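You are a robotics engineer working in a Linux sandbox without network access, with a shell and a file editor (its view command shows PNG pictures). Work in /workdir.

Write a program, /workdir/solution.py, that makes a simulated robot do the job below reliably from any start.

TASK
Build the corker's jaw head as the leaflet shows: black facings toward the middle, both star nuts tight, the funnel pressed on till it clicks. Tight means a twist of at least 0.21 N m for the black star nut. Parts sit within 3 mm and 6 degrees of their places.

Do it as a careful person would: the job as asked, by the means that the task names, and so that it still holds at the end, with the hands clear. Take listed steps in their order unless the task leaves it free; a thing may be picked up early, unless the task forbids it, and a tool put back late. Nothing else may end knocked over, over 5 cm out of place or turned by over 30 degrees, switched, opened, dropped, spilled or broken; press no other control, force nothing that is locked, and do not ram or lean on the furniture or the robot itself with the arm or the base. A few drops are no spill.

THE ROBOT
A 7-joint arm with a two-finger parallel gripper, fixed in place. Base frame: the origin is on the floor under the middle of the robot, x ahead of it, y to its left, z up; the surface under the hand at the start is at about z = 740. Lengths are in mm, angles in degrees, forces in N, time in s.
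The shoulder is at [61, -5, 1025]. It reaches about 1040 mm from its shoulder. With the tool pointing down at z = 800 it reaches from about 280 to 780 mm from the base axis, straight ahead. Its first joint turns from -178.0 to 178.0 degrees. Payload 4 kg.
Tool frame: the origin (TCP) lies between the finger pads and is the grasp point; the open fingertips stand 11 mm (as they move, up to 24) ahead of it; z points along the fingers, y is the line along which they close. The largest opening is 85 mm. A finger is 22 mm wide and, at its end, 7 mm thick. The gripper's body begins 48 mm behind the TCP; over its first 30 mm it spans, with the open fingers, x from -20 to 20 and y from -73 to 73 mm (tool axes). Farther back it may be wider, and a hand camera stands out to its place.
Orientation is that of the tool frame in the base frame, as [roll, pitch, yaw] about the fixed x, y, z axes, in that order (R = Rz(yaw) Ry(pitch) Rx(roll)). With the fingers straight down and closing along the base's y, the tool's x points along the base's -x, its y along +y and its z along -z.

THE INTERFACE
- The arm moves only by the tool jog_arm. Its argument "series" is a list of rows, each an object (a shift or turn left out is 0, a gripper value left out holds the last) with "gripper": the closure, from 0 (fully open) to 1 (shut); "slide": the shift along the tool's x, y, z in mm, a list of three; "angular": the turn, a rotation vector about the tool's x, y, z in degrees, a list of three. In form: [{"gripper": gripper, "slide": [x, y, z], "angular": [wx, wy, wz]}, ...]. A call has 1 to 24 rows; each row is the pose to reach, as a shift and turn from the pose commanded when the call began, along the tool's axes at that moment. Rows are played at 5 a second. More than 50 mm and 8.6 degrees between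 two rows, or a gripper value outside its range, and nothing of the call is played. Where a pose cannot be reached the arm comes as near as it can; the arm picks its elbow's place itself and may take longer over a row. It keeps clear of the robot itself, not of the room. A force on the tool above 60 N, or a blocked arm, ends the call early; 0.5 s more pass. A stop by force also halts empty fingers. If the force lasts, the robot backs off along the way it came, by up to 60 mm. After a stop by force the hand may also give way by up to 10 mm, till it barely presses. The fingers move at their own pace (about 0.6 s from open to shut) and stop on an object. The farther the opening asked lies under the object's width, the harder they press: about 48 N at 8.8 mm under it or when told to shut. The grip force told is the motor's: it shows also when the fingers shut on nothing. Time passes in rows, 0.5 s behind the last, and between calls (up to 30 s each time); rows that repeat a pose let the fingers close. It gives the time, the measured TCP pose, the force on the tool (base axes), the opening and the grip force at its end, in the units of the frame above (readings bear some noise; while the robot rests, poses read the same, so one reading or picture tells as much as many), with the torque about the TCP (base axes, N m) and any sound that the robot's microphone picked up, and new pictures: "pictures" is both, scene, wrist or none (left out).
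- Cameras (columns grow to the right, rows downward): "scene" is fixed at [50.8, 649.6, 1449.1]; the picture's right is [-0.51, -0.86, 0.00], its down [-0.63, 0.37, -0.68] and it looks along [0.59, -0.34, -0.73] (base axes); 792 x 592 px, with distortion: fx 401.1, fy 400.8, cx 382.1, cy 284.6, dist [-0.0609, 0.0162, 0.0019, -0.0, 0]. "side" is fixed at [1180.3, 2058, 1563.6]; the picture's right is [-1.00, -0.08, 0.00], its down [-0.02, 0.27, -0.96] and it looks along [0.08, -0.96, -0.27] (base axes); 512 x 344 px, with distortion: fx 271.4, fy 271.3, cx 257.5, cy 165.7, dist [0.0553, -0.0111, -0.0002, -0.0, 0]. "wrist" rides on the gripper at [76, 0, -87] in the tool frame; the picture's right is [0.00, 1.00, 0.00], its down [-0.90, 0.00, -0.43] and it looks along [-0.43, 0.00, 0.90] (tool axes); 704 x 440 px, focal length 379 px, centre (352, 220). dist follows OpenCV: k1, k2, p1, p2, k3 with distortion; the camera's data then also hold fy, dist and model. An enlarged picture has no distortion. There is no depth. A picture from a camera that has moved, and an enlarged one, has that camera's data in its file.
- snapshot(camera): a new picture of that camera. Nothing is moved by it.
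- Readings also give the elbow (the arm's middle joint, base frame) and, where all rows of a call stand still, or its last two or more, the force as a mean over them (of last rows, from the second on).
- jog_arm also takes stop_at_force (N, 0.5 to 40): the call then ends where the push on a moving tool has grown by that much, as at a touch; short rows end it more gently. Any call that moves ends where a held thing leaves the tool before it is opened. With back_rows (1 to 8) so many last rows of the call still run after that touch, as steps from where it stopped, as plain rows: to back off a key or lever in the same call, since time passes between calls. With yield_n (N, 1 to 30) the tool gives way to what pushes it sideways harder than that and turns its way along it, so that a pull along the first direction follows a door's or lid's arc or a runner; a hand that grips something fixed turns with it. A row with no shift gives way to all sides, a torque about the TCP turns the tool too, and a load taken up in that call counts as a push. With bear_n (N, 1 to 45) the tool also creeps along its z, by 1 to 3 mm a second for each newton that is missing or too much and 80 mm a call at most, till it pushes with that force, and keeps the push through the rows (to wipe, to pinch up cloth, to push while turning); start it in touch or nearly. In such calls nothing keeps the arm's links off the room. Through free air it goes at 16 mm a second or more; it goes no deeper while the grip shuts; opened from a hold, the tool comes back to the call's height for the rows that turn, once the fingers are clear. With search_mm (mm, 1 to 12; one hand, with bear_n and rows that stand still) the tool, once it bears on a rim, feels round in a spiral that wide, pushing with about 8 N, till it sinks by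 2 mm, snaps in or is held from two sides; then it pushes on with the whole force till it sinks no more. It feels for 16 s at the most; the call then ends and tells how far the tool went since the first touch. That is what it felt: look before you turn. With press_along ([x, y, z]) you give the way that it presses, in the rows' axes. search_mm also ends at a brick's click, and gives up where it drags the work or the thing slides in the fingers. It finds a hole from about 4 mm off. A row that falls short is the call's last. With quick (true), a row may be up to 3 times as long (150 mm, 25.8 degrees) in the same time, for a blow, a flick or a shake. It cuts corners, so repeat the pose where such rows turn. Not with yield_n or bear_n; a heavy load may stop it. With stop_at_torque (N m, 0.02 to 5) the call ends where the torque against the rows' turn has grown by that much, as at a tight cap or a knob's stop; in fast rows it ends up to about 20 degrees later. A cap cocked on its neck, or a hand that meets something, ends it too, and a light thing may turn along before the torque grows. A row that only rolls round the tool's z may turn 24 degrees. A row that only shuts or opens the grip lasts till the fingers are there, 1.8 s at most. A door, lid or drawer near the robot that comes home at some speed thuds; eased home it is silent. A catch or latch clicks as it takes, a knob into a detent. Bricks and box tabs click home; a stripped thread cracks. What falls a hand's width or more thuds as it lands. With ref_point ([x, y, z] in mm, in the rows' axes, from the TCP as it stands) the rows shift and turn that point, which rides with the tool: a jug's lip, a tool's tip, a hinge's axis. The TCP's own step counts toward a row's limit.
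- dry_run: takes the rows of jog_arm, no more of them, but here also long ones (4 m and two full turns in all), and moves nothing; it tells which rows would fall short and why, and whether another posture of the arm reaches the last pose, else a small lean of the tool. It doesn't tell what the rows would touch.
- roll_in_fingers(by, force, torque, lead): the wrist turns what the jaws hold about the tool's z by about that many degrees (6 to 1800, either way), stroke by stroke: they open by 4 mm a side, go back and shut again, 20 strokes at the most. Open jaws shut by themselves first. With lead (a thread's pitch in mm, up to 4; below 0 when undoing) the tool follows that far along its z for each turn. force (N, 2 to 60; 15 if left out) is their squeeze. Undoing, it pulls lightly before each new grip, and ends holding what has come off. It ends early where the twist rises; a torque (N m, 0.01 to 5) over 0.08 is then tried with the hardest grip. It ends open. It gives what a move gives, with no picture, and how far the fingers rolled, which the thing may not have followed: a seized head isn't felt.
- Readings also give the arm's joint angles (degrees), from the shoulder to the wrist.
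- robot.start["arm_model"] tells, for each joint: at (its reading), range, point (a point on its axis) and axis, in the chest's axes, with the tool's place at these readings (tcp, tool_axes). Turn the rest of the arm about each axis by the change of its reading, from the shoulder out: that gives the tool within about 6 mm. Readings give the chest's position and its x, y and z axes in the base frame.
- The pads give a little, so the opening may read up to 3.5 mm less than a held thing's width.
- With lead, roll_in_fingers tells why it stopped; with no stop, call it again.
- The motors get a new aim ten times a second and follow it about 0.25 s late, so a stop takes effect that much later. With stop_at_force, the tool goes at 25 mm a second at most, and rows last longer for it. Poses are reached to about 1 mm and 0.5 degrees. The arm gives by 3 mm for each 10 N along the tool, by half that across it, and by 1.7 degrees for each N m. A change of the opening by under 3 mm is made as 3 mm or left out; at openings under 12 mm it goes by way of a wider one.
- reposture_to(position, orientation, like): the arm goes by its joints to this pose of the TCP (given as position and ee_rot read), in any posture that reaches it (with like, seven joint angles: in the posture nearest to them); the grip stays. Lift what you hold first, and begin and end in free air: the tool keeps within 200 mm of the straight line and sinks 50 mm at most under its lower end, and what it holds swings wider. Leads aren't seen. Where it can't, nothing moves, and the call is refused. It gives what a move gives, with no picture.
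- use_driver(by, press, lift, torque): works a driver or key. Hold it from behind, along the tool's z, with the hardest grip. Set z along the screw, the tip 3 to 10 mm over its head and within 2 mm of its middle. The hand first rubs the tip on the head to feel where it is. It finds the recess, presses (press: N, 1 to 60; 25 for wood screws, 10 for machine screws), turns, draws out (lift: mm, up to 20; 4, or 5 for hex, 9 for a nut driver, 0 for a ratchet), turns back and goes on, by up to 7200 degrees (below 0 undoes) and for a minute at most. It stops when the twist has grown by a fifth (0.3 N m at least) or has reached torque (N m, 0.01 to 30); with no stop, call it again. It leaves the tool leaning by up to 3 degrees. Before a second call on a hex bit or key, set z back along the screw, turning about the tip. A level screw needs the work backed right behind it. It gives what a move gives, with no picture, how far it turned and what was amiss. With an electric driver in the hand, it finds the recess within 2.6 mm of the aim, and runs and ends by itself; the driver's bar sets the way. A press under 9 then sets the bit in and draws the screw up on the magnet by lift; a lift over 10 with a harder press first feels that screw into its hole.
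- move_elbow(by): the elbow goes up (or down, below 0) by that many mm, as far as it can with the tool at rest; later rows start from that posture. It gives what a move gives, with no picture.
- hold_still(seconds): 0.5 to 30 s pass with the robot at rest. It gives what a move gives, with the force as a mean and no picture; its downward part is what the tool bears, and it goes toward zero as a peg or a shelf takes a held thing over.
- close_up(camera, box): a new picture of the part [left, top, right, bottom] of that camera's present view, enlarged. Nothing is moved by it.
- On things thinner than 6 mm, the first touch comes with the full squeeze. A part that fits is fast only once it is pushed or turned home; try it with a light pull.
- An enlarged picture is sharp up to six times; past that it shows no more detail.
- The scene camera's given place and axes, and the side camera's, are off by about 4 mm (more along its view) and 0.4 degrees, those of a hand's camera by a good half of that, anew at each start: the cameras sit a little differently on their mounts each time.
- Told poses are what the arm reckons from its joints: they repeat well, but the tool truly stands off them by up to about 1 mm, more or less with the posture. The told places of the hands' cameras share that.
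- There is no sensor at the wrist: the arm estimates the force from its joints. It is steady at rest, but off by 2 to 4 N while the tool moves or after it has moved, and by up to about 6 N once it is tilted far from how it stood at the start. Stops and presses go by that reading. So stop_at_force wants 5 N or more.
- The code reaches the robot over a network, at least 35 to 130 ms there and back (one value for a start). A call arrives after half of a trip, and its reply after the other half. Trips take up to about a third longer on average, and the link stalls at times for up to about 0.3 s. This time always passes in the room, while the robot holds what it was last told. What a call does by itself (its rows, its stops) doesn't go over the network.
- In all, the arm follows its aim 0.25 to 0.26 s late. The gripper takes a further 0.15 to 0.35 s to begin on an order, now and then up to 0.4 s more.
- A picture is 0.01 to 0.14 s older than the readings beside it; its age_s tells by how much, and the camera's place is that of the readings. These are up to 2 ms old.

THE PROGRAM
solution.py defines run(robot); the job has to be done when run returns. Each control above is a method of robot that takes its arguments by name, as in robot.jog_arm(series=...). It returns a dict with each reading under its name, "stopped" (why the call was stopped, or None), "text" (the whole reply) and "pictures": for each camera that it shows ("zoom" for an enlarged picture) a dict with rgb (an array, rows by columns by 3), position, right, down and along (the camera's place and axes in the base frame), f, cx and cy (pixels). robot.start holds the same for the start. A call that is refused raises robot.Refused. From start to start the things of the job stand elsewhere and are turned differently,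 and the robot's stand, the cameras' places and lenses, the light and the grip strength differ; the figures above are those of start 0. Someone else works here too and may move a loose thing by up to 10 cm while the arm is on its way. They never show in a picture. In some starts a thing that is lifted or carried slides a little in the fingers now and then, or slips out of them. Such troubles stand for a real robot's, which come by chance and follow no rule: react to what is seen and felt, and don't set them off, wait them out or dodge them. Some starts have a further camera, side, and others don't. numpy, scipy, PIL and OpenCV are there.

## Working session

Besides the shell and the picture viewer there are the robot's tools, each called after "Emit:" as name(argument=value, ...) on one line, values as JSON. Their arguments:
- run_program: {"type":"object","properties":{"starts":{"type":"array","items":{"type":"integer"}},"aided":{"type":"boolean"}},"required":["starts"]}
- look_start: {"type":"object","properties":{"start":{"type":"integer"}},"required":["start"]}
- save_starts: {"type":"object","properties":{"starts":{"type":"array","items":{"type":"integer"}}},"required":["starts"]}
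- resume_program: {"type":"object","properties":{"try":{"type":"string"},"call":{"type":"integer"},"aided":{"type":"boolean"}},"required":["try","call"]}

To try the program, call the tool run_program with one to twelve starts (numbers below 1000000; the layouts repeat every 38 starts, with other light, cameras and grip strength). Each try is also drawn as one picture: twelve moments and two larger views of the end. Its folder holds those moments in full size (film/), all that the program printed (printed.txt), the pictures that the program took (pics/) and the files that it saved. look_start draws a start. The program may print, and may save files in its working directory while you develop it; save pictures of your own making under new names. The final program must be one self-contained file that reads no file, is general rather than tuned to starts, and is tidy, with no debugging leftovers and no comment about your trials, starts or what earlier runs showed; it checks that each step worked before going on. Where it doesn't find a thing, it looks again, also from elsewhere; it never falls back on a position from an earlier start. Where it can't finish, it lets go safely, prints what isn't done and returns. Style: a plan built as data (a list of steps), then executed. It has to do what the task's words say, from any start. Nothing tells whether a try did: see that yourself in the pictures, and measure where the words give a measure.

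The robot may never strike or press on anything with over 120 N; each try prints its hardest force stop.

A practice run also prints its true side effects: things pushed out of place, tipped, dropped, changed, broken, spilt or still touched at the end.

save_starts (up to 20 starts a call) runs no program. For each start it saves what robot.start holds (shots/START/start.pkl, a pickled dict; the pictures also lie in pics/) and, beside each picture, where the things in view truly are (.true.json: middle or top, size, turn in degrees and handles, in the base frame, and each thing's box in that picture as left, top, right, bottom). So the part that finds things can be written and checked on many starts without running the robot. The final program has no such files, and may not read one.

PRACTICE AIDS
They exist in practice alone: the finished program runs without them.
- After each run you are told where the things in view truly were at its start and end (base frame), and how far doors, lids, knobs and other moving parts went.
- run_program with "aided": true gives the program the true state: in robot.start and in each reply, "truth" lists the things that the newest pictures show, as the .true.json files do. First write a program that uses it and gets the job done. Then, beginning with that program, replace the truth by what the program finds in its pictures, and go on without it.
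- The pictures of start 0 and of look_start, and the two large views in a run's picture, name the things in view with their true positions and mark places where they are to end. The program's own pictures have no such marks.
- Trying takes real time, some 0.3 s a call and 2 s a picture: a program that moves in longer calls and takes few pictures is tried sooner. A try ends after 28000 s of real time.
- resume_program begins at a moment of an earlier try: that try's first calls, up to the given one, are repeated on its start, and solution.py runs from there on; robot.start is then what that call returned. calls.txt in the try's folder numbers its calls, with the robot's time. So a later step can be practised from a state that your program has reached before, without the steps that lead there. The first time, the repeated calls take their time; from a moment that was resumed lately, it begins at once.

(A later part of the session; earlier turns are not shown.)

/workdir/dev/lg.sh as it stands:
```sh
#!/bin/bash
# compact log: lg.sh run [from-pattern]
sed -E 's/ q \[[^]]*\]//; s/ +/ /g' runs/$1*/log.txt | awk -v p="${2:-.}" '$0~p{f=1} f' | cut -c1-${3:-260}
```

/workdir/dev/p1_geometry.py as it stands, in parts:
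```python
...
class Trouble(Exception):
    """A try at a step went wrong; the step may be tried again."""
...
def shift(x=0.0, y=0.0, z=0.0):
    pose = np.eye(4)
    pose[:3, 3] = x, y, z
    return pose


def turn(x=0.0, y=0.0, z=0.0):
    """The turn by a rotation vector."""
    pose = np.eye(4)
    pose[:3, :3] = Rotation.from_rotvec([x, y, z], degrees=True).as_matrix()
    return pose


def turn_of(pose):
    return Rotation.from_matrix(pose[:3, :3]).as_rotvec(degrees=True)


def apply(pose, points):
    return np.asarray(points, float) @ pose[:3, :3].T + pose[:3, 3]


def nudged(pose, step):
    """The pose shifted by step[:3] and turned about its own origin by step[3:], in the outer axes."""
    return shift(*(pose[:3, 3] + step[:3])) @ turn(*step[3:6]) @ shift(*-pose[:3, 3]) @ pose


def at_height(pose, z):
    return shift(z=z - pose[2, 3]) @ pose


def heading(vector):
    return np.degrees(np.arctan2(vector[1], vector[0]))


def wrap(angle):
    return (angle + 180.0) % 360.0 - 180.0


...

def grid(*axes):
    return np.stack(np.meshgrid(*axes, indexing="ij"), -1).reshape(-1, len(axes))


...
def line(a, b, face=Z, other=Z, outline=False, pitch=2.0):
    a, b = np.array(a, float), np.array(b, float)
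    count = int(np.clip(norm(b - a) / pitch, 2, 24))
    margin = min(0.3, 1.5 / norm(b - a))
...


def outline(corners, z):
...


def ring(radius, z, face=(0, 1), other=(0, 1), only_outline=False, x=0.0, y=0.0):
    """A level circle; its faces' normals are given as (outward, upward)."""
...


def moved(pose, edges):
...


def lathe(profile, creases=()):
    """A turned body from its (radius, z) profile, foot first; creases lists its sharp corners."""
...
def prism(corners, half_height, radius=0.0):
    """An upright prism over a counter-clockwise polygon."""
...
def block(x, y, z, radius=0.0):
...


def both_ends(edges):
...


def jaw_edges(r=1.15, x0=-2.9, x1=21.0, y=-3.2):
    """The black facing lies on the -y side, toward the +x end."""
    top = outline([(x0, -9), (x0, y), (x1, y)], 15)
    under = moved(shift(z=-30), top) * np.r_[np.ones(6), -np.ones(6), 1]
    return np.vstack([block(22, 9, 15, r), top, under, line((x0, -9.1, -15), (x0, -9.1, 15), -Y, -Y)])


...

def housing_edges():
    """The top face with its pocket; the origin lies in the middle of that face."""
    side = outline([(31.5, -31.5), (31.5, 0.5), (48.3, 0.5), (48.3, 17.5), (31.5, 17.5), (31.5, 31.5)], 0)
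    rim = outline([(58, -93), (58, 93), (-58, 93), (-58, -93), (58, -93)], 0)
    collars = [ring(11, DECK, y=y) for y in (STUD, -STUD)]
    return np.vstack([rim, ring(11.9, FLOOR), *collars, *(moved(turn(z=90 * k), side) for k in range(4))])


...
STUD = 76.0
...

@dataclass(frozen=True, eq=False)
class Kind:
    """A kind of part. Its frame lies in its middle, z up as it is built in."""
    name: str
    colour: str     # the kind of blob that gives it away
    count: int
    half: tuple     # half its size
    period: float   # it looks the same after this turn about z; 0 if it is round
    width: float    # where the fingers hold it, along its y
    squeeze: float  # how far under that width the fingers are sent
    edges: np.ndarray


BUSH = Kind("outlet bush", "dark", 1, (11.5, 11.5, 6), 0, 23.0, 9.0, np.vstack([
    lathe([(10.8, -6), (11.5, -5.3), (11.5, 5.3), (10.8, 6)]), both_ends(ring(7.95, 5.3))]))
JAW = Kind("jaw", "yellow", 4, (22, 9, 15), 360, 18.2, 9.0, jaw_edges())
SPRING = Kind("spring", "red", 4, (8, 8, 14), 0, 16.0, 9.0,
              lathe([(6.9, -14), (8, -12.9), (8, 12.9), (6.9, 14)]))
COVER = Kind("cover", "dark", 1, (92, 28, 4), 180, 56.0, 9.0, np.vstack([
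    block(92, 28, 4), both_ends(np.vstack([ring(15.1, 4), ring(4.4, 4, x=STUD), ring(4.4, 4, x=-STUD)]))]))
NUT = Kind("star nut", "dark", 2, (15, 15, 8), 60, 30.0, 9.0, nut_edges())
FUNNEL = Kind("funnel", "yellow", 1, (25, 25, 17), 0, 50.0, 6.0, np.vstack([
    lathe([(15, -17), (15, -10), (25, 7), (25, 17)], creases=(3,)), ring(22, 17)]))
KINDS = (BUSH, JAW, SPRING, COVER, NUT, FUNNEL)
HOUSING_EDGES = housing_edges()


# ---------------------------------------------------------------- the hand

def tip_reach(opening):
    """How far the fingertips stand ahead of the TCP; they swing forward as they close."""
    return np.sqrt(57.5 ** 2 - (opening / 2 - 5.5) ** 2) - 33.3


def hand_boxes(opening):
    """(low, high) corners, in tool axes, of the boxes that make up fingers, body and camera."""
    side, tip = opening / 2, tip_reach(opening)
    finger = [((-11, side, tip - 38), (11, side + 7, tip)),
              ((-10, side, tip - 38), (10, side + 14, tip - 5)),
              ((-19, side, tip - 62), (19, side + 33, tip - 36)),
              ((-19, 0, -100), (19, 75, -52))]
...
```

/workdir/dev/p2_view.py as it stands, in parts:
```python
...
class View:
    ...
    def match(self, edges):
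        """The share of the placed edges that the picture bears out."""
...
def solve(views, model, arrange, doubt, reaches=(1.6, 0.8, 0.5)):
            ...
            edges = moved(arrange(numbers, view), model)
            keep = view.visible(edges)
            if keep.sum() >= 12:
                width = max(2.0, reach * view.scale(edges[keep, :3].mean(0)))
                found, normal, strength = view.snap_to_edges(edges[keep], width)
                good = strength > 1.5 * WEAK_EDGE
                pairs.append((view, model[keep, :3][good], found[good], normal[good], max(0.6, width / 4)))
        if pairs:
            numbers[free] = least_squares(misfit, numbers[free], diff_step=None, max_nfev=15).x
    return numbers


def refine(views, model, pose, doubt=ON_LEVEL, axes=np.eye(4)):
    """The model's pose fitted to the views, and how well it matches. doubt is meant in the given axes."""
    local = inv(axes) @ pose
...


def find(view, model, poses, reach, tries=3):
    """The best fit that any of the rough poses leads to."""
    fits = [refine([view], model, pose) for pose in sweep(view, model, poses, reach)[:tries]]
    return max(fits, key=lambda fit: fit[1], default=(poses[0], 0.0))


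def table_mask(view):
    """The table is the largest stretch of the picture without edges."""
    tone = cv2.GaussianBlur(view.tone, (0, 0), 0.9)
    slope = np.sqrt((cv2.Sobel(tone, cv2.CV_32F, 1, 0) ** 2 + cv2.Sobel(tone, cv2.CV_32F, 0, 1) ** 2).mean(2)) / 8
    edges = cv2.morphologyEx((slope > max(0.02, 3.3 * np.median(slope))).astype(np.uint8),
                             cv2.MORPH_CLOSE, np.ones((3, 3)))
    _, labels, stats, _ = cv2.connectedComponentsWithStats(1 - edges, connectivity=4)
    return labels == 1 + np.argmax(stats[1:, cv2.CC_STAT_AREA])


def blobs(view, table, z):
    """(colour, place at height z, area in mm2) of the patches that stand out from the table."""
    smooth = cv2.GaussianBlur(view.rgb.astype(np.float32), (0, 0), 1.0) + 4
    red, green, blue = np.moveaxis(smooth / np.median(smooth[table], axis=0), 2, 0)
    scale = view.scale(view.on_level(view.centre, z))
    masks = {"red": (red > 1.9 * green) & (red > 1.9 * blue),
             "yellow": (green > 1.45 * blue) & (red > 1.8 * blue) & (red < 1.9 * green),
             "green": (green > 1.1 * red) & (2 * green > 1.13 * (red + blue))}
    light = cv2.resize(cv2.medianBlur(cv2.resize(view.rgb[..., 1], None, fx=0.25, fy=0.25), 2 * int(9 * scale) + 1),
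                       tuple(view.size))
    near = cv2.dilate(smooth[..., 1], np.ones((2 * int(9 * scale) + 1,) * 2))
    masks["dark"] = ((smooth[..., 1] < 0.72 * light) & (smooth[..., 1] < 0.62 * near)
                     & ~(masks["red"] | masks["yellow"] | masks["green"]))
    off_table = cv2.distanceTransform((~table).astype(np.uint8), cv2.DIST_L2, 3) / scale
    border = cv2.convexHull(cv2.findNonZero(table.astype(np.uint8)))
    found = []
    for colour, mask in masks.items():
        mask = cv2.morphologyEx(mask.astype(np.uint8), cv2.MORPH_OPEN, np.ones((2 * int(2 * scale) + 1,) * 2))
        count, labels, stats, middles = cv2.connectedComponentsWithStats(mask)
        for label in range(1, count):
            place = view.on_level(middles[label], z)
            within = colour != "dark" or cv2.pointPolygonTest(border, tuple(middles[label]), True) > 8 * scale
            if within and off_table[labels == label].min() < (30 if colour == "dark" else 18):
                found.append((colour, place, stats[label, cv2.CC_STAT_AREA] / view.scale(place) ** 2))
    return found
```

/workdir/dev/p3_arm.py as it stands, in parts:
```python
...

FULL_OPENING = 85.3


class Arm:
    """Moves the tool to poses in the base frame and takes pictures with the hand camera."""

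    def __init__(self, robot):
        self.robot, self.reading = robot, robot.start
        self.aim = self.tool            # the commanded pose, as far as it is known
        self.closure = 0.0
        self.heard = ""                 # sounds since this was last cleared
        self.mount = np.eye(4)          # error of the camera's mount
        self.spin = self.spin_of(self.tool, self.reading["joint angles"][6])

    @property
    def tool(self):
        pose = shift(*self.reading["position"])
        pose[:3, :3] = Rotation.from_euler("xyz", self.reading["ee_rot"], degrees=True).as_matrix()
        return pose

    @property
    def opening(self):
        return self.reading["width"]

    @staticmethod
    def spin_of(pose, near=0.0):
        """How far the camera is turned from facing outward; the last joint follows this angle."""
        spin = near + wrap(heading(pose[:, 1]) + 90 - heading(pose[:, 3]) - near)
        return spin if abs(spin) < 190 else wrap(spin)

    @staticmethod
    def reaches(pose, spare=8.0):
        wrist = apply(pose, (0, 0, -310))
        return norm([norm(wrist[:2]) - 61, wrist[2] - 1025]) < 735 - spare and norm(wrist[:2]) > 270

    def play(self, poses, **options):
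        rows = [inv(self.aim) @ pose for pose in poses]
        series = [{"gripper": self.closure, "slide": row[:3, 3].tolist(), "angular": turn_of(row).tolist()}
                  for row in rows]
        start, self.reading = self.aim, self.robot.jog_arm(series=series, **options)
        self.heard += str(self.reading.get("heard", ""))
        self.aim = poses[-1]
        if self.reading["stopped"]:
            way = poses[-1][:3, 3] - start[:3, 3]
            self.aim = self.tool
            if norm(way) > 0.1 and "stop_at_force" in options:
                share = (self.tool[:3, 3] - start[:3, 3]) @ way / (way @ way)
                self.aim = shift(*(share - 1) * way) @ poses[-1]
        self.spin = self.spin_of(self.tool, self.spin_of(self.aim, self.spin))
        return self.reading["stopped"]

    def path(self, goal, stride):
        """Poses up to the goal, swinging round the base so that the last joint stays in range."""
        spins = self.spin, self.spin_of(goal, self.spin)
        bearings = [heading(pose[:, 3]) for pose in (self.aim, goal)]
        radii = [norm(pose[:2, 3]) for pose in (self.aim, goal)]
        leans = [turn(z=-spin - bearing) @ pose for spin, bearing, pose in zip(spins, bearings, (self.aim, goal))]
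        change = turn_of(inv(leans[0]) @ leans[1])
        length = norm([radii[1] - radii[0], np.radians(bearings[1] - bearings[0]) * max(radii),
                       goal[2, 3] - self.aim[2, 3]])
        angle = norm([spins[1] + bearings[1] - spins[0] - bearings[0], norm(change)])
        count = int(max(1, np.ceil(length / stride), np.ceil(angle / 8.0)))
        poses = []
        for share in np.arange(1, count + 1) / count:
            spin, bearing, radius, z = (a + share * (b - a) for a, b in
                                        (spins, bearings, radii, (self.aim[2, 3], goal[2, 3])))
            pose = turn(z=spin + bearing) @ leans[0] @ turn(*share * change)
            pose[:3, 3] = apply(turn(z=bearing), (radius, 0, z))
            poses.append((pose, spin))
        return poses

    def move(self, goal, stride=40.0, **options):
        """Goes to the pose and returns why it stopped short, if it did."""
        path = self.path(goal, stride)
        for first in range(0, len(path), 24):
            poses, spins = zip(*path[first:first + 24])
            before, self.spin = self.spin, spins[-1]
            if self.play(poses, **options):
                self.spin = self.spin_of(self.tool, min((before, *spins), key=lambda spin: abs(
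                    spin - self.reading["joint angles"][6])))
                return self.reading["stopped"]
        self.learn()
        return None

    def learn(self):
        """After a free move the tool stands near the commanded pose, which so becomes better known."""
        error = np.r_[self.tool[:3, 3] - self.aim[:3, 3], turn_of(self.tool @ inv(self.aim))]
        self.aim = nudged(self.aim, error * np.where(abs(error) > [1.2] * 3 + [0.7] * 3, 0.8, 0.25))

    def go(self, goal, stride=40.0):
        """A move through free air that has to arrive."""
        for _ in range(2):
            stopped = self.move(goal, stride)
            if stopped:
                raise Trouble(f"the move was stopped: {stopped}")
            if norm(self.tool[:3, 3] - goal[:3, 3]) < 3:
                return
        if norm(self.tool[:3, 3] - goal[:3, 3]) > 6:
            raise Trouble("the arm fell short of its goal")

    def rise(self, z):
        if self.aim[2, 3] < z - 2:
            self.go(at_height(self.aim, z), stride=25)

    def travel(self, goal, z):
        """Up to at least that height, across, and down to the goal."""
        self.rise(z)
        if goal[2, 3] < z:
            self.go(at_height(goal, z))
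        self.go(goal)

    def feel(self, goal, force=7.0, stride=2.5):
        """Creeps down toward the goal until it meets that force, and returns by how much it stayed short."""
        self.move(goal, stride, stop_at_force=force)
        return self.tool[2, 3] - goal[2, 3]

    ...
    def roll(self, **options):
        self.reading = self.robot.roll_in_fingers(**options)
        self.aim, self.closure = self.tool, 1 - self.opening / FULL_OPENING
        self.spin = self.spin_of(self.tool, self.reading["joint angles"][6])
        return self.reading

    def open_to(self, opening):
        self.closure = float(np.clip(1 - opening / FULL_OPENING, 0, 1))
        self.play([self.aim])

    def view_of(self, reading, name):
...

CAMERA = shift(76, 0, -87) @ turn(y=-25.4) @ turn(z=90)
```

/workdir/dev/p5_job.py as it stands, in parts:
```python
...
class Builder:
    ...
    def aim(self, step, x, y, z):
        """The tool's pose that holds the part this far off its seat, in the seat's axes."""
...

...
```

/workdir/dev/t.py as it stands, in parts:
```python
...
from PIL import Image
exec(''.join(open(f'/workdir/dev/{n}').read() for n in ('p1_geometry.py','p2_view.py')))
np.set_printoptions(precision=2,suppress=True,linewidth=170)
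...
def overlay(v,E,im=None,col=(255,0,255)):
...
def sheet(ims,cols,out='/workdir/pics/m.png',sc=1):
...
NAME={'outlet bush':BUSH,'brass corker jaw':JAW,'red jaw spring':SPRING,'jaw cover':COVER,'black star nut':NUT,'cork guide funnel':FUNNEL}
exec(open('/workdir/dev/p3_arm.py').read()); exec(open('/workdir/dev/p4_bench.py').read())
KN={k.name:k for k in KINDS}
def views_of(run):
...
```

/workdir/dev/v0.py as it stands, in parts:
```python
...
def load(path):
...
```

```bash
cd /workdir && dev/lg.sh 020_start2 "STEP jaw 2" 250 | head -30; dev/lg.sh 020_start4 "STEP funnel" 250 | tail -14| sed 's/stops so far.*//'; ls shots/1/pics; python3 -c "
import json;d=json.load(open('shots/1/pics/000_scene.true.json'));print(type(d)); print((d if isinstance(d,list) else d['things'])[:3])"
```

```text
STEP jaw 2 into the pocket
 . 117 jog_ 1 [642.5, 48.6, 863.9] [179.9, 0.0, 90.3] F [1.1, 0.2, 0.1] T 0.03 w 40.3 0.0 
 . 118 jog_ 13 [624.6, 223.7, 863.1] [180.0, 0.1, -9.1] F [0.8, -1.0, 0.4] T 0.1 w 40.3 0.1 
 . 119 jog_ 2 [624.8, 224.0, 809.1] [180.0, 0.0, -9.0] F [1.6, -0.9, 0.9] T 0.08 w 40.3 0.0 
 fit 120 jaw [633.87 223.76 755.26 170.86 0. ] 1.0
 . 121 jog_ 1 [624.7, 224.1, 808.1] [180.0, 0.1, -9.1] F [0.9, -1.2, 0.5] T 0.11 w 40.3 0.1 
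 . 122 jog_ 11 {'stop_at_force': 10} [624.3, 225.0, 782.3] [180.0, 0.1, -9.1] F [0.5, 0.3, -0.6] T 0.11 w 40.3 0.0 
 . 123 jog_ 1 [624.2, 225.0, 782.2] [180.0, 0.1, -9.1] F [0.3, 0.5, -0.2] T 0.12 w 18.0 36.7 mean force: [0.52, 0.45, -0.61]
 . 124 jog_ 3 [624.2, 225.3, 842.1] [180.0, 0.1, -9.1] F [1.2, -0.4, -2.3] T -0.08 w 18.0 37.3 
 . 125 jog_ 2 [624.2, 224.9, 880.1] [180.0, 0.2, -9.0] F [0.9, -0.3, -2.9] T -0.07 w 18.0 37.3 
 . 126 jog_ 22 [619.7, 71.6, 880.5] [-179.9, 0.0, 179.7] F [2.0, -1.1, -2.7] T -0.03 w 18.0 37.2 
 . 127 jog_ 2 [620.1, 71.3, 839.2] [-179.9, 0.2, 179.8] F [0.6, -0.7, -0.9] T 0.11 w 18.0 37.6 
 free 128 [0.69 0.38 0.21] [ 0.02 -2.64 -0. ] 0.98
 inhand 128 [0.69 0.38 0.21] [ 0.02 -2.64 -0. ] 0.98
 housing 128 [619.69 49.6 775.26 -0.19 0. ] 0.69
 hoff [ 0.23 -0.09 0. ] 0.06 0.69
 . 129 jog_ 1 [620.1, 70.3, 834.7] [-179.8, -2.3, 179.9] F [1.5, -0.9, -1.6] T 0.12 w 18.0 37.5 
 . 130 jog_ 7 {'stop_at_force': 7} [620.7, 70.2, 819.5] [-179.8, -2.3, 179.9] F [0.8, -1.7, -2.2] T 0.03 w 18.0 37.0 
 . 131 jog_ 1 [622.1, 70.1, 819.5] [179.7, -2.6, 179.9] F [-0.4, -1.1, -2.9] T 0.03 w 18.0 36.7 
 . 132 jog_ 6 {'stop_at_force': 6.0} [622.5, 70.0, 812.6] [179.7, -2.8, 179.9] F [-2.5, -0.8, -0.9] T 0.17 w 18.0 37.0 
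 tap 0.4 -1.5 [ 0.2 -1.33 9.76]
 . 133 jog_ 1 [622.3, 71.3, 812.5] [179.8, -2.7, 179.9] F [-1.6, -1.6, -2.3] T 0.19 w 18.0 37.1 
 . 134 jog_ 5 {'stop_at_force': 18} [622.2, 72.0, 804.7] [-179.9, -2.6, 179.9] F [-1.0, -0.9, 2.7] T 0.12 w 18.0 37.1 
 bed 2.5 [-0.01 0.48 1.81]
TROUBLE the jaw sticks on its way down
 . 135 jog_ 3 [621.7, 72.0, 902.7] [-179.8, -2.4, 179.9] F [0.9, 0.8, -2.7] T 0.14 w 18.0 36.9 
 . 137 jog_ 2 [621.4, 72.0, 950.1] [-179.8, -2.4, 179.8] F [0.3, 0.5, -2.2] T 0.02 w 18.0 37.3 
pics 41 cpu 8.78
 . 375 jog_ 2 [570.3, -0.7, 859.7] [-179.7, -0.1, -0.5] F [0.6, 0.5, -1.3] T -0.2 w 59.9 0.0 
 . 376 jog_ 1 [570.4, -0.7, 859.8] [-179.7, -0.1, -0.5] F [0.6, 0.5, -1.3] T -0.19 w 40.0 0.1 mean force: [0.6, 0.5, -1.31] | 
 . 377 jog_ 1 [570.1, -0.8, 861.9] [-179.7, -0.2, -0.5] F [1.1, -0.3, -0.8] T -0.26 w 40.0 0.1 
 . 378 jog_ 6 {'stop_at_force': 6} [569.8, 0.0, 850.5] [179.9, 0.1, -0.5] F [0.1, -0.4, -0.7] T -0.02 w 40.0 0.0 
 . 379 jog_ 10 {'bear_n': 25} [570.6, -0.1, 849.7] [-179.8, -0.3, -0.4] F [-6.5, -0.3, 25.0] T -0.06 w 38.9 9.4 mean force: [-5.66, -0.19, 21.33] | 
 . 380 jog_ 1 [570.5, -0.4, 850.2] [-179.8, -0.2, -0.4] F [-2.1, 0.0, 12.7] T -0.01 w 38.1 4.8 
 . 381 jog_ 1 [570.7, -0.6, 850.6] [-179.9, -0.1, -0.5] F [-0.5, -0.7, 5.2] T -0.02 w 37.7 1.9 
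 . 382 jog_ 1 [570.5, -0.5, 850.7] [-179.9, 0.0, -0.5] F [0.5, -0.7, 1.9] T -0.01 w 37.4 1.1 
 pressed 1.19 
 . 383 jog_ 1 [569.7, -0.3, 861.0] [-179.9, 0.2, -0.5] F [-1.0, 0.0, -1.5] T -0.17 w 40.0 0.1 
TROUBLE the move was stopped: stopped in row 1: the held thing left the tool; the commanded pose is now the measured one
 . 384 jog_ 3 [569.6, -0.1, 961.1] [-179.9, 0.2, -0.5] F [-0.8, -1.1, -0.7] T -0.15 w 40.0 0.0 
 . 386 jog_ 1 [569.8, -0.3, 950.3] [-179.9, 0.3, -0.5] F [0.1, 0.7, 0.1] T 0.13 w 40.0 0.0 
pics 69 cpu 11.92
000_scene.json
000_scene.png
000_scene.true.json
000_side.json
000_side.png
000_side.true.json
000_wrist.json
000_wrist.png
000_wrist.true.json
<class 'dict'>
[{'name': 'outlet bush', 'centre': [754.0, 163.0, 746.0], 'size': [23.0, 23.0, 12.0], 'yaw': -85.0, 'tilt': 0, 'foot_top_z': [740.0, 752.0], 'box': [320, 365, 332, 376]}, {'name': 'brass corker jaw', 'centre': [519.0, 180.0, 755.0], 'size': [44.0, 18.0, 30.0], 'yaw': 106.0, 'tilt': 0, 'foot_top_z': [740.0, 770.0], 'box': [386, 427, 406, 457]}, {'name': 'red jaw spring', 'centre': [432.0, 96.0, 754.0], 'size': [16.0, 16.0, 28.0], 'yaw': 118.0, 'tilt': 0, 'foot_top_z': [740.0, 768.0], 'box': [456, 436, 467, 452]}]
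```

```bash
cd /workdir && for k in "outlet bush" "jaw" "spring" "cover" "star nut" "funnel"; do echo "$k: $(cat runs/020_start*/log.txt | grep -E "^  fit [0-9]+ $k " | awk '{print $NF}' | sort -n | tr '\n' ' ')"; done | cut -c1-700; python3 - <<'E'
import pickle
s=pickle.load(open('shots/1/start.pkl','rb'))
print([ (j['range']) for j in s['arm_model']['joints']] if 'joints' in s['arm_model'] else s['arm_model'])
E
ls runs/020_start1/pics | head -50 | tr '\n' ' '
```

```text
outlet bush: 0.06 0.08 0.08 0.09 0.12 0.13 0.15 0.16 0.16 0.18 0.25 0.26 0.26 0.27 0.31 0.35 0.36 0.36 0.38 0.39 0.42 0.43 0.43 0.82 0.85 0.86 0.93 0.93 0.93 0.94 0.94 0.94 0.97 0.99 1.0 1.0 
jaw: 0.11 0.81 0.83 0.83 0.85 0.85 0.85 0.88 0.9 0.9 0.9 0.92 0.93 0.93 0.93 0.95 0.95 0.95 0.95 0.96 0.96 0.97 0.97 0.97 0.98 0.98 0.98 0.98 0.99 0.99 0.99 0.99 0.99 0.99 1.0 1.0 1.0 1.0 1.0 1.0 1.0 1.0 1.0 1.0 1.0 1.0 1.0 1.0 1.0 
spring: 1.0 1.0 1.0 1.0 1.0 1.0 1.0 1.0 1.0 1.0 1.0 1.0 1.0 1.0 1.0 1.0 1.0 1.0 1.0 1.0 1.0 1.0 1.0 1.0 1.0 1.0 1.0 1.0 1.0 1.0 1.0 1.0 1.0 1.0 1.0 1.0 1.0 1.0 1.0 1.0 1.0 
cover: 0.05 0.13 0.14 0.15 0.15 0.22 0.23 0.24 0.25 0.28 0.29 0.3 0.3 0.31 0.33 0.36 0.41 0.47 0.5 0.52 0.6 0.74 0.79 0.83 0.83 0.87 0.88 0.89 0.91 0.94 0.96 0.97 0.97 0.97 0.98 0.99 
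star nut: 0.15 0.16 0.18 0.18 0.19 0.2 0.25 0.28 0.3 0.31 0.31 0.33 0.34 0.34 0.35 0.35 0.35 0.36 0.36 0.37 0.37 0.38 0.4 0.41 0.41 0.41 0.44 0.46 0.47 0.49 0.55 0.89 0.91 0.94 0.94 0.96 0.96 0.96 0.96 0.97 0.97 0.97 0.99 0.99 1.0 1.0 1.0 1.0 1.0 1.0 
funnel: 0.08 0.11 0.12 0.14 0.16 0.17 0.17 0.19 0.2 0.63 0.65 0.66 0.68 0.69 0.7 0.72 0.72 1.0 
{'at': [12.63, 15.36, 38.27, 93.64, -9.77, 74.39, -152.84], 'range': [[-175.0, 175.0], [-126.0, 126.0], [-175.0, 175.0], [2.0, 145.0], [-175.0, 175.0], [-117.0, 117.0], [-175.0, 175.0]], 'point': [[60.0, 0.0, -128.4], [61.2, -5.2, 0.0], [117.0, 0.7, 202.9], [174.0, 18.6, 404.7], [355.0, -67.7, 347.6], [445.7, -114.4, 319.1], [445.8, -114.3, 151.7]], 'axis': [[0.0, 0.0, 1.0], [-0.2186, 0.9758, 0.0], [-0.2585, -0.0579, -0.9643], [0.4112, 0.8967, -0.1641], [-0.856, 0.4417, 0.2688], [0.4584, 0.8888, -0.0006], [0.0, 0.0007, 1.0]], 'slides': [False, False, False, False, False, False, False], 'tcp': [445.8, -114.4, 9.6], 'tool_axes': [[-1.0, 0.0022, 0.0], [0.0022, 1.0, -0.0007], [0.0, -0.0007, -1.0]]}
000_scene.json 000_scene.png 000_side.json 000_side.png 000_wrist.json 000_wrist.png 003_wrist.json 003_wrist.png 005_wrist.json 005_wrist.png 015_zoom.json 015_zoom.png 018_zoom.json 018_zoom.png 020_zoom.json 020_zoom.png 022_zoom.json 022_zoom.png 025_zoom.json 025_zoom.png 027_zoom.json 027_zoom.png 033_wrist.json 033_wrist.png 034_zoom.json 034_zoom.png 035_zoom.json 035_zoom.png 036_zoom.json 036_zoom.png 037_zoom.json 037_zoom.png 038_zoom.json 038_zoom.png 039_zoom.json 039_zoom.png 040_zoom.json 040_zoom.png 041_zoom.json 041_zoom.png 042_zoom.json 042_zoom.png 045_wrist.json 045_wrist.png 047_wrist.json 047_wrist.png 048_zoom.json 048_zoom.png 049_zoom.json 049_zoom.png 
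```

```bash
cd /workdir && cat > /tmp/a.py <<'E'
exec(open('/workdir/dev/t.py').read())
g=views_of('020_start1')
ims=[g(n).rgb for n in (54,62,79,178,258,284,328,392,400)]
sheet(ims,3,sc=0.6)
E
python3 /tmp/a.py
```

```text
(no output)
```

View /workdir/pics/m.png

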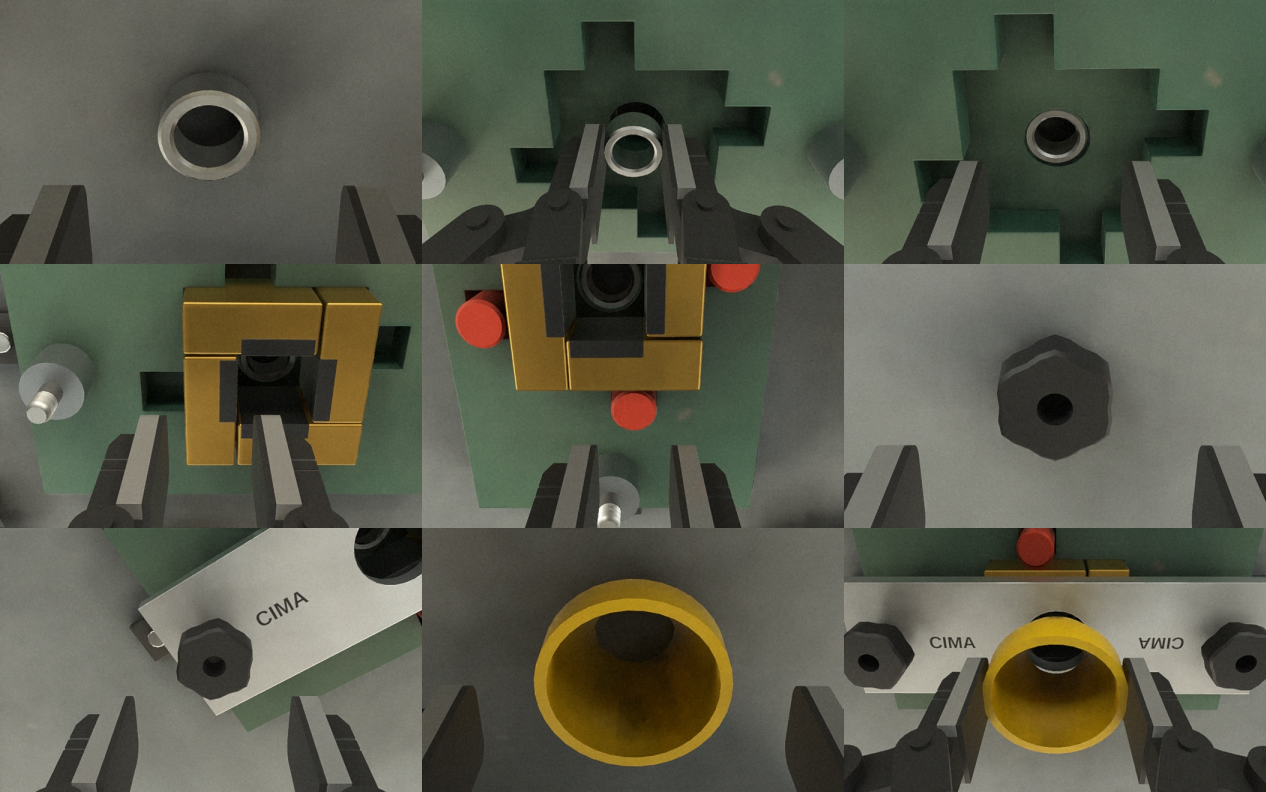

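```bash
cd /workdir && cat > /tmp/a.py <<'E'
exec(open('/workdir/dev/t.py').read())
import re
ims=[];F=[]
for s in (1,3,4,5,2,6):
    g=views_of(f'020_start{s}')
    for l in open(f'/workdir/runs/020_start{s}/log.txt'):
        m=re.match(r'  fit (\d+) funnel \[(.*)\] (.*)',l)
        if m and float(m[3])>0.5:
            v=g(int(m[1])); p=np.array(m[2].split(),float); F.append((v,shift(*p[:3])))
def model(ro=25,ri=22,z1=7,rs=15,top=17,cre=(3,)):
    return np.vstack([lathe([(rs,-17),(rs,-10),(ro,z1),(ro,top)],creases=cre),ring(ri,top)])
for kw in [{},{'ri':21.5},{'ri':22.5},{'ri':23},{'ro':24.5},{'ro':25.5},{'z1':9},{'z1':5}]:
    M=model(**kw); print(kw,np.round([refine([v],M,p)[1] for v,p in F],2))
for v,p in F[:4]:
    p,_=refine([v],FUNNEL.edges,p); ims.append(overlay(v,moved(p,FUNNEL.edges)))
sheet(ims,2,sc=0.9)
E
python3 /tmp/a.py
```

```text
{} [0.72 0.7  1.   0.7  0.66 0.7  0.68 0.61 0.66]
{'ri': 21.5} [0.61 0.61 0.88 0.55 0.54 0.64 0.62 0.52 0.62]
{'ri': 22.5} [0.5  0.44 0.51 0.51 0.39 0.48 0.41 0.41 0.4 ]
{'ri': 23} [0.46 0.47 0.5  0.44 0.39 0.42 0.4  0.39 0.38]
{'ro': 24.5} [0.48 0.41 0.95 0.46 0.47 0.43 0.43 0.46 0.37]
{'ro': 25.5} [0.5  0.59 0.52 0.52 0.55 0.56 0.56 0.45 0.51]
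{'z1': 9} [0.68 0.69 1.   0.65 0.66 0.68 0.65 0.61 0.63]
{'z1': 5} [0.75 0.79 1.   0.75 0.71 0.77 0.77 0.62 0.76]
```

View /workdir/pics/m.png

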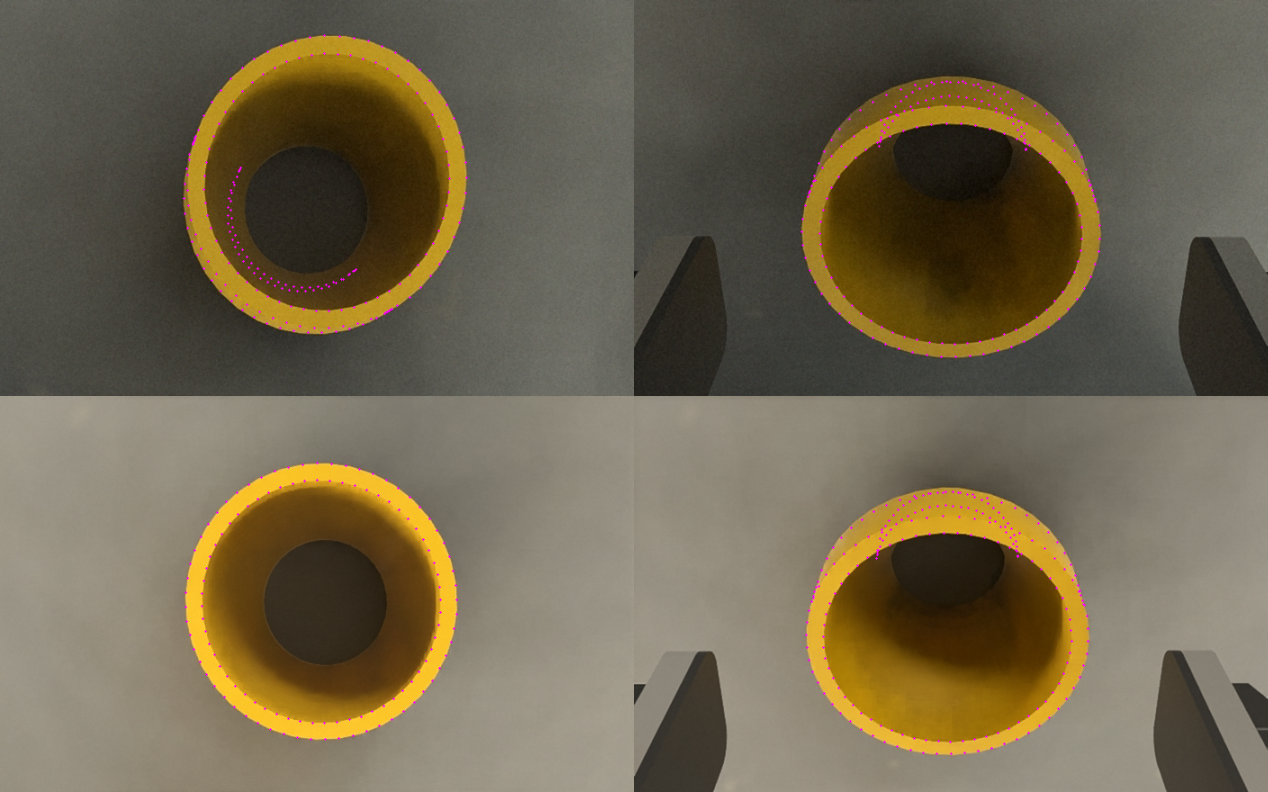

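```bash
cd /workdir && cat > /tmp/a.py <<'E'
exec(open('/workdir/dev/t.py').read())
import re
ims=[];F=[]
for s in (1,3,4,5,2,6):
    g=views_of(f'020_start{s}')
    for l in open(f'/workdir/runs/020_start{s}/log.txt'):
        m=re.match(r'  fit (\d+) funnel \[(.*)\] (.*)',l)
        if m and float(m[3])>0.5:
            v=g(int(m[1])); p=np.array(m[2].split(),float); F.append((v,shift(*p[:3])))
def model(z1=7,rs=15):
    return np.vstack([lathe([(rs,-17),(25,z1),(25,17)],creases=(2,)),ring(22,17)])
for kw in [{'z1':z} for z in (7,5,3,2,1,0,-1,-2,-4)]:
    M=model(**kw); print(kw,np.round([refine([v],M,p)[1] for v,p in F],2))
E
python3 /tmp/a.py; grep -h "roll 0" runs/020_start*/log.txt | sed 's/.*fingers rolled/rolled/; s/stops so far.*//' | cut -c1-250 | sort | uniq -c | sort -rn | head -8
```

```text
{'z1': 7} [0.95 0.9  1.   0.76 0.8  0.89 0.89 0.71 0.87]
{'z1': 5} [0.95 0.99 1.   0.98 0.92 1.   1.   0.81 0.99]
{'z1': 3} [0.94 0.91 1.   0.89 0.87 0.92 0.96 0.78 0.89]
{'z1': 2} [0.94 0.88 1.   0.86 0.91 0.89 0.88 0.8  0.86]
{'z1': 1} [0.94 0.89 1.   0.87 0.92 0.87 0.86 0.78 0.85]
{'z1': 0} [0.91 0.89 1.   0.86 0.9  0.87 0.86 0.77 0.85]
{'z1': -1} [0.88 0.88 1.   0.86 0.86 0.86 0.85 0.75 0.85]
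{'z1': -2} [0.88 0.88 1.   0.86 0.84 0.86 0.84 0.66 0.84]
{'z1': -4} [0.85 0.87 1.   0.85 0.83 0.86 0.85 0.66 0.84]
      4 rolled: 720.0 | strokes: 5
      3 rolled: 910.0 | strokes: 6
      3 rolled: 900.0 | strokes: 6
      3 rolled: 890.0 | strokes: 6
      2 rolled: 296.0 | strokes: 4 | stopped: the twist at the wrist rose to the torque asked for
      2 rolled: 119.0 | strokes: 3 | stopped: the twist at the wrist rose to the torque asked for
      1 rolled: 930.0 | strokes: 6
      1 rolled: 321.0 | strokes: 4 | stopped: the twist at the wrist rose to the torque asked for
```

```bash
cd /workdir/dev && mkdir -p old && cp p*.py dbg.py old/ && python3 - <<'E'
import re
s=open('p1_geometry.py').read()
a=s.index('def jaw_edges'); b=s.index('def housing_edges')
s=s[:a]+'''def jaw_edges():
    """The black facing lies on the -y side, toward the +x end."""
    top = outline([(-2.9, -9), (-2.9, -3.2), (21, -3.2)], 15)
    under = moved(shift(z=-30), top) * np.r_[np.ones(6), -np.ones(6), 1]
    return np.vstack([block(22, 9, 15, 1.15), top, under, line((-2.9, -9.1, -15), (-2.9, -9.1, 15), -Y, -Y)])


def nut_edges():
    """A six-lobed head on a hub that shows only from below."""
    corners = [apply(turn(z=angle), 15.1 * X)[:2] for angle in range(0, 360, 60)]
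    below = (0, -1)
    return np.vstack([moved(shift(z=2.2), prism(corners, 5.8, 1.3)), ring(4.2, 8),
                      ring(4.2, -8, below, below), ring(8, -8, below, below)])


'''+s[b:]
a=s.index('@dataclass(frozen=True, eq=False)\nclass Kind'); b=s.index('KINDS = ')
s=s[:a]+'''@dataclass(frozen=True, eq=False)
class Kind:
    """A kind of part. Its frame lies in its middle, z up as it is built in."""
    name: str
    colour: str             # the kind of patch that gives it away in a picture
    areas: tuple            # the least and the greatest area of that patch
    count: int
    half: tuple             # half its size
    width: float            # where the fingers hold it, along its y
    rests: list             # the ways it can lie: height of its middle and turn; the usual one first
    edges: np.ndarray
    period: float = 0.0     # it looks the same after this turn about z; 0 if it is round
    reversible: bool = False
    squeeze: float = 9.0    # how far under its width the fingers are sent
    waist: float = 0.0      # height of its widest part

    def rest(self, index=0):
        height, vector = self.rests[index]
        return shift(z=height) @ turn(*vector)

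    def uprightness(self, pose):
        """1 if it stands the right way up at that pose, 0 on its side, -1 on its head."""
        return abs(pose[2, 2]) if self.reversible else pose[2, 2]


BUSH = Kind("outlet bush", "dark", (60, 500), 1, (11.5, 11.5, 6), 23.0, [(6, 0 * X), (11.5, 90 * X)],
            np.vstack([lathe([(10.8, -6), (11.5, -5.3), (11.5, 5.3), (10.8, 6)]), both_ends(ring(7.95, 5.3))]),
            reversible=True)
JAW = Kind("jaw", "yellow", (300, 2200), 4, (22, 9, 15), 18.2,
           [(15, 0 * X), (9, 90 * X), (9, -90 * X), (22, 90 * Y), (22, -90 * Y), (15, 180 * X)],
           jaw_edges(), period=360)
SPRING = Kind("spring", "red", (100, 750), 4, (8, 8, 14), 16.0, [(14, 0 * X), (8, 90 * X)],
              lathe([(6.9, -14), (8, -12.9), (8, 12.9), (6.9, 14)]), reversible=True)
COVER = Kind("cover", "dark", (250, 900), 1, (92, 28, 4), 56.0, [(16, 0 * X), (4, 0 * X)],
             np.vstack([block(92, 28, 4), both_ends(np.vstack([
                 ring(15.1, 4), ring(4.4, 4, x=STUD), ring(4.4, 4, x=-STUD)]))]), period=180)
NUT = Kind("star nut", "dark", (100, 1300), 2, (15, 15, 8), 30.0,
           [(8, 0 * X), (8, 180 * X), (15, 90 * X), (15, 90 * Y)], nut_edges(), period=60, waist=2.0)
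FUNNEL = Kind("funnel", "yellow", (1000, 3400), 1, (25, 25, 17), 50.0,
              [(17, 0 * X), (20.7, 65.6 * X), (17, 180 * X)],
              np.vstack([lathe([(15, -17), (25, 5), (25, 17)], creases=(2,)), ring(22, 17),
                         ring(12, -17, (0, -1), (0, -1))]), squeeze=6.0, waist=10.0)
'''+s[b:]
s=s.replace('''def grid(*axes):''','''def yaw_of(tool):
    """The yaw that fingers_down would be given for this tool pose."""
    return wrap(heading(tool[:, 1]) + 90)


def grid(*axes):''')
open('p1_geometry.py','w').write(s)

s=open('p2_view.py').read()
a=s.index('def find(view'); b=s.index('def table_mask')
s=s[:a]+s[b:]
s=s.replace('''def blobs(view, table, z):
    """(colour, place at height z, area in mm2) of the patches that stand out from the table."""''','''def patches(view, table, z, others=None):
    """(colour, place at height z, area in mm2) of the patches that stand out from the table.

    others is a mask of further pixels to be reported, under the colour "any".
    """''')
s=s.replace('''    off_table = cv2''','''    if others is not None:
        masks["any"] = others
    off_table = cv2''')
s=s.replace('''within = colour != "dark" or cv2.pointPolygonTest(border, tuple(middles[label]), True) > 8 * scale''','''inward = cv2.pointPolygonTest(border, tuple(middles[label]), True) / scale
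            within = inward > 8 or colour not in ("dark", "any")''')
s=s.replace("diff_step=None, ","")
open('p2_view.py','w').write(s)

s=open('p3_arm.py').read()
s=s.replace('''FULL_OPENING = 85.3

''','''FULL_OPENING = 85.3
CAMERA = shift(76, 0, -87) @ turn(y=-25.4) @ turn(z=90)


@dataclass(eq=False)
class Thing:
    kind: Kind
    pose: np.ndarray

    def box(self):
        return self.pose, np.array(self.kind.half, float)

    def span(self):
        """Its lowest and highest z."""
        heights = apply(self.pose, self.kind.edges[:, :3])[:, 2]
        return heights.min(), heights.max()

''')
s=s.replace('''

CAMERA = shift(76, 0, -87) @ turn(y=-25.4) @ turn(z=90)
''','',1) if False else s[:s.rindex('\n\nCAMERA =')]
s=s.replace('''        self.heard = ""  ''','''        self.held = None                # the Thing in the fingers, its pose in the tool's frame
        self.let_go_at = None           # where the last part left the fingers
        self.heard = ""  ''')
s=s.replace('''wrap(heading(pose[:, 1]) + 90 - heading(pose[:, 3]) - near)''','''wrap(yaw_of(pose) - heading(pose[:, 3]) - near)''')
a=s.index('    @staticmethod\n    def reaches'); b=s.index('    def path')
s=s[:a]+'''    @staticmethod
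    def reaches(pose):
        wrist = apply(pose, (0, 0, -310))
        outward = pose[:2, 2] @ pose[:2, 3] / norm(pose[:2, 3])
        return (norm([norm(wrist[:2]) - 61, wrist[2] - 1025]) < 727 and outward > -0.3
                and norm(wrist[:2]) > (270 if pose[2, 2] < -0.98 else 380))

    def raised(self, pose, z):
        """The pose at that height, or as far up toward it as the arm reaches."""
        heights = np.arange(z, pose[2, 3], -4.0)
        return next((at_height(pose, z) for z in heights if self.reaches(at_height(pose, z))), pose)

    def call(self, control, **arguments):
        try:
            self.reading = control(**arguments)
        except self.robot.Refused as refusal:
            raise Trouble(f"the robot refused a move: {refusal}")
        self.heard += str(self.reading.get("heard", ""))

    def play(self, poses, **options):
        """Goes through the poses in one call and returns why it stopped short, if it did."""
        start, rows = self.aim, [inv(self.aim) @ pose for pose in poses]
        series = [{"gripper": self.closure, "slide": row[:3, 3].tolist(), "angular": turn_of(row).tolist()}
                  for row in rows]
        self.call(self.robot.jog_arm, series=series, **options)
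        stopped, self.aim = self.reading["stopped"], poses[-1]
        if stopped:
            way = poses[-1][:3, 3] - start[:3, 3]
            self.aim = self.tool
            if norm(way) > 0.1 and "row's line" in stopped:
                share = (self.tool[:3, 3] - start[:3, 3]) @ way / (way @ way)
                self.aim = shift(*(share - 1) * way) @ poses[-1]
        self.spin = self.spin_of(self.tool, self.spin_of(self.aim, self.spin))
        if self.held and ("left the tool" in str(stopped) or self.reading["gripper_force"] < 4):
            name = self.held.kind.name
            self.forget_part()
            raise Trouble(f"the {name} slipped out of the fingers")
        return stopped

    def forget_part(self):
        if self.held:
            self.let_go_at, self.held = (self.tool @ self.held.pose)[:3, 3], None

'''+s[b:]
a=s.index('    def move'); b=s.index('    def feel')
s=s[:a]+'''    def move(self, goal, stride=40.0, **options):
        """Goes to the pose and returns why it stopped short, if it did."""
        path = self.path(goal, stride)
        for first in range(0, len(path), 24):
            poses, spins = zip(*path[first:first + 24])
            spins = self.spin, *spins
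            try:
                stopped = self.play(poses, **options)
            finally:
                joint = self.reading["joint angles"][6]
                self.spin = self.spin_of(self.tool, min(spins, key=lambda spin: abs(spin - joint)))
            if stopped:
                return stopped
        self.learn()
        return None

    def learn(self):
        """After a free move the tool stands near the commanded pose, which so becomes better known."""
        error = np.r_[self.tool[:3, 3] - self.aim[:3, 3], turn_of(self.tool @ inv(self.aim))]
        self.aim = nudged(self.aim, error * np.where(abs(error) > [1.2] * 3 + [0.7] * 3, 0.8, 0.25))

    def go(self, goal, stride=40.0):
        """A move through free air that has to arrive."""
        for _ in range(2):
            stopped = self.move(goal, stride)
            if stopped and "left the tool" not in stopped:
                raise Trouble(f"the move was {stopped}")
            if norm(self.tool[:3, 3] - goal[:3, 3]) < 3:
                return
        if norm(self.tool[:3, 3] - goal[:3, 3]) > 6:
            raise Trouble("the arm fell short of its goal")

    def rise(self, z):
        goal = self.raised(self.aim, z)
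        if goal[2, 3] > self.aim[2, 3] + 2:
            self.go(goal, stride=25)

    def travel(self, goal, z):
        """Up to at least that height, across, and down to the goal."""
        self.rise(z)
        if goal[2, 3] < z - 2:
            self.go(self.raised(goal, z))
        self.go(goal)

'''+s[b:]
s=s.replace('''        self.reading = self.robot.roll_in_fingers(**options)
''','''        self.forget_part()
        self.call(self.robot.roll_in_fingers, **options)
''')
s=s.replace('''    def open_to(self, opening):
''','''    def open_to(self, opening):
        """Opens or shuts the fingers; a part that they held is let go."""
        self.forget_part()
''')
open('p3_arm.py','w').write(s)
E
tail -25 p3_arm.py; grep -h "stopped in row" ../runs/020_start*/log.txt | sed 's/.*stopped in row [0-9]*//; s/stops so far.*//' | cut -c1-200 | sort | uniq -c | sort -rn | head
```

```text
        return self.reading

    def open_to(self, opening):
        """Opens or shuts the fingers; a part that they held is let go."""
        self.forget_part()
        self.closure = float(np.clip(1 - opening / FULL_OPENING, 0, 1))
        self.play([self.aim])

    def view_of(self, reading, name):
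        self.reading = {**self.reading, **{key: reading[key] for key in ("position", "ee_rot", "width")
                                           if key in reading}}
        return View(reading["pictures"][name], self.tool, self.opening, self.mount)

    def look(self):
        return self.view_of(self.robot.snapshot(camera="wrist"), "wrist")

    def zoom(self, point, size):
        """An enlarged picture of about size mm round that point."""
        wide = self.robot.start["pictures"]["wrist"]
        frame = np.array(wide["rgb"].shape[1::-1])
        local = apply(inv(self.tool @ CAMERA), point)
        half = np.clip(wide["f"] * size / local[2] / frame[1], 1 / 6, 1) * frame / 2
        middle = np.clip([wide["cx"], wide["cy"]] + wide["f"] * local[:2] / local[2], half, frame - half)
        box = [int(value) for value in np.r_[middle - half, middle + half]]
        return self.view_of(self.robot.close_up(camera="wrist", box=box), "zoom")
     25 : the force on the tool changed by as much as was asked; the commanded pose now lies on the row's line, as far along as the tool got
      8 : the held thing left the tool; the commanded pose is now the measured one
      3 : the force on the tool passed its limit at 60 N (the readings are from after the stop); the commanded pose is now the measured one
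```

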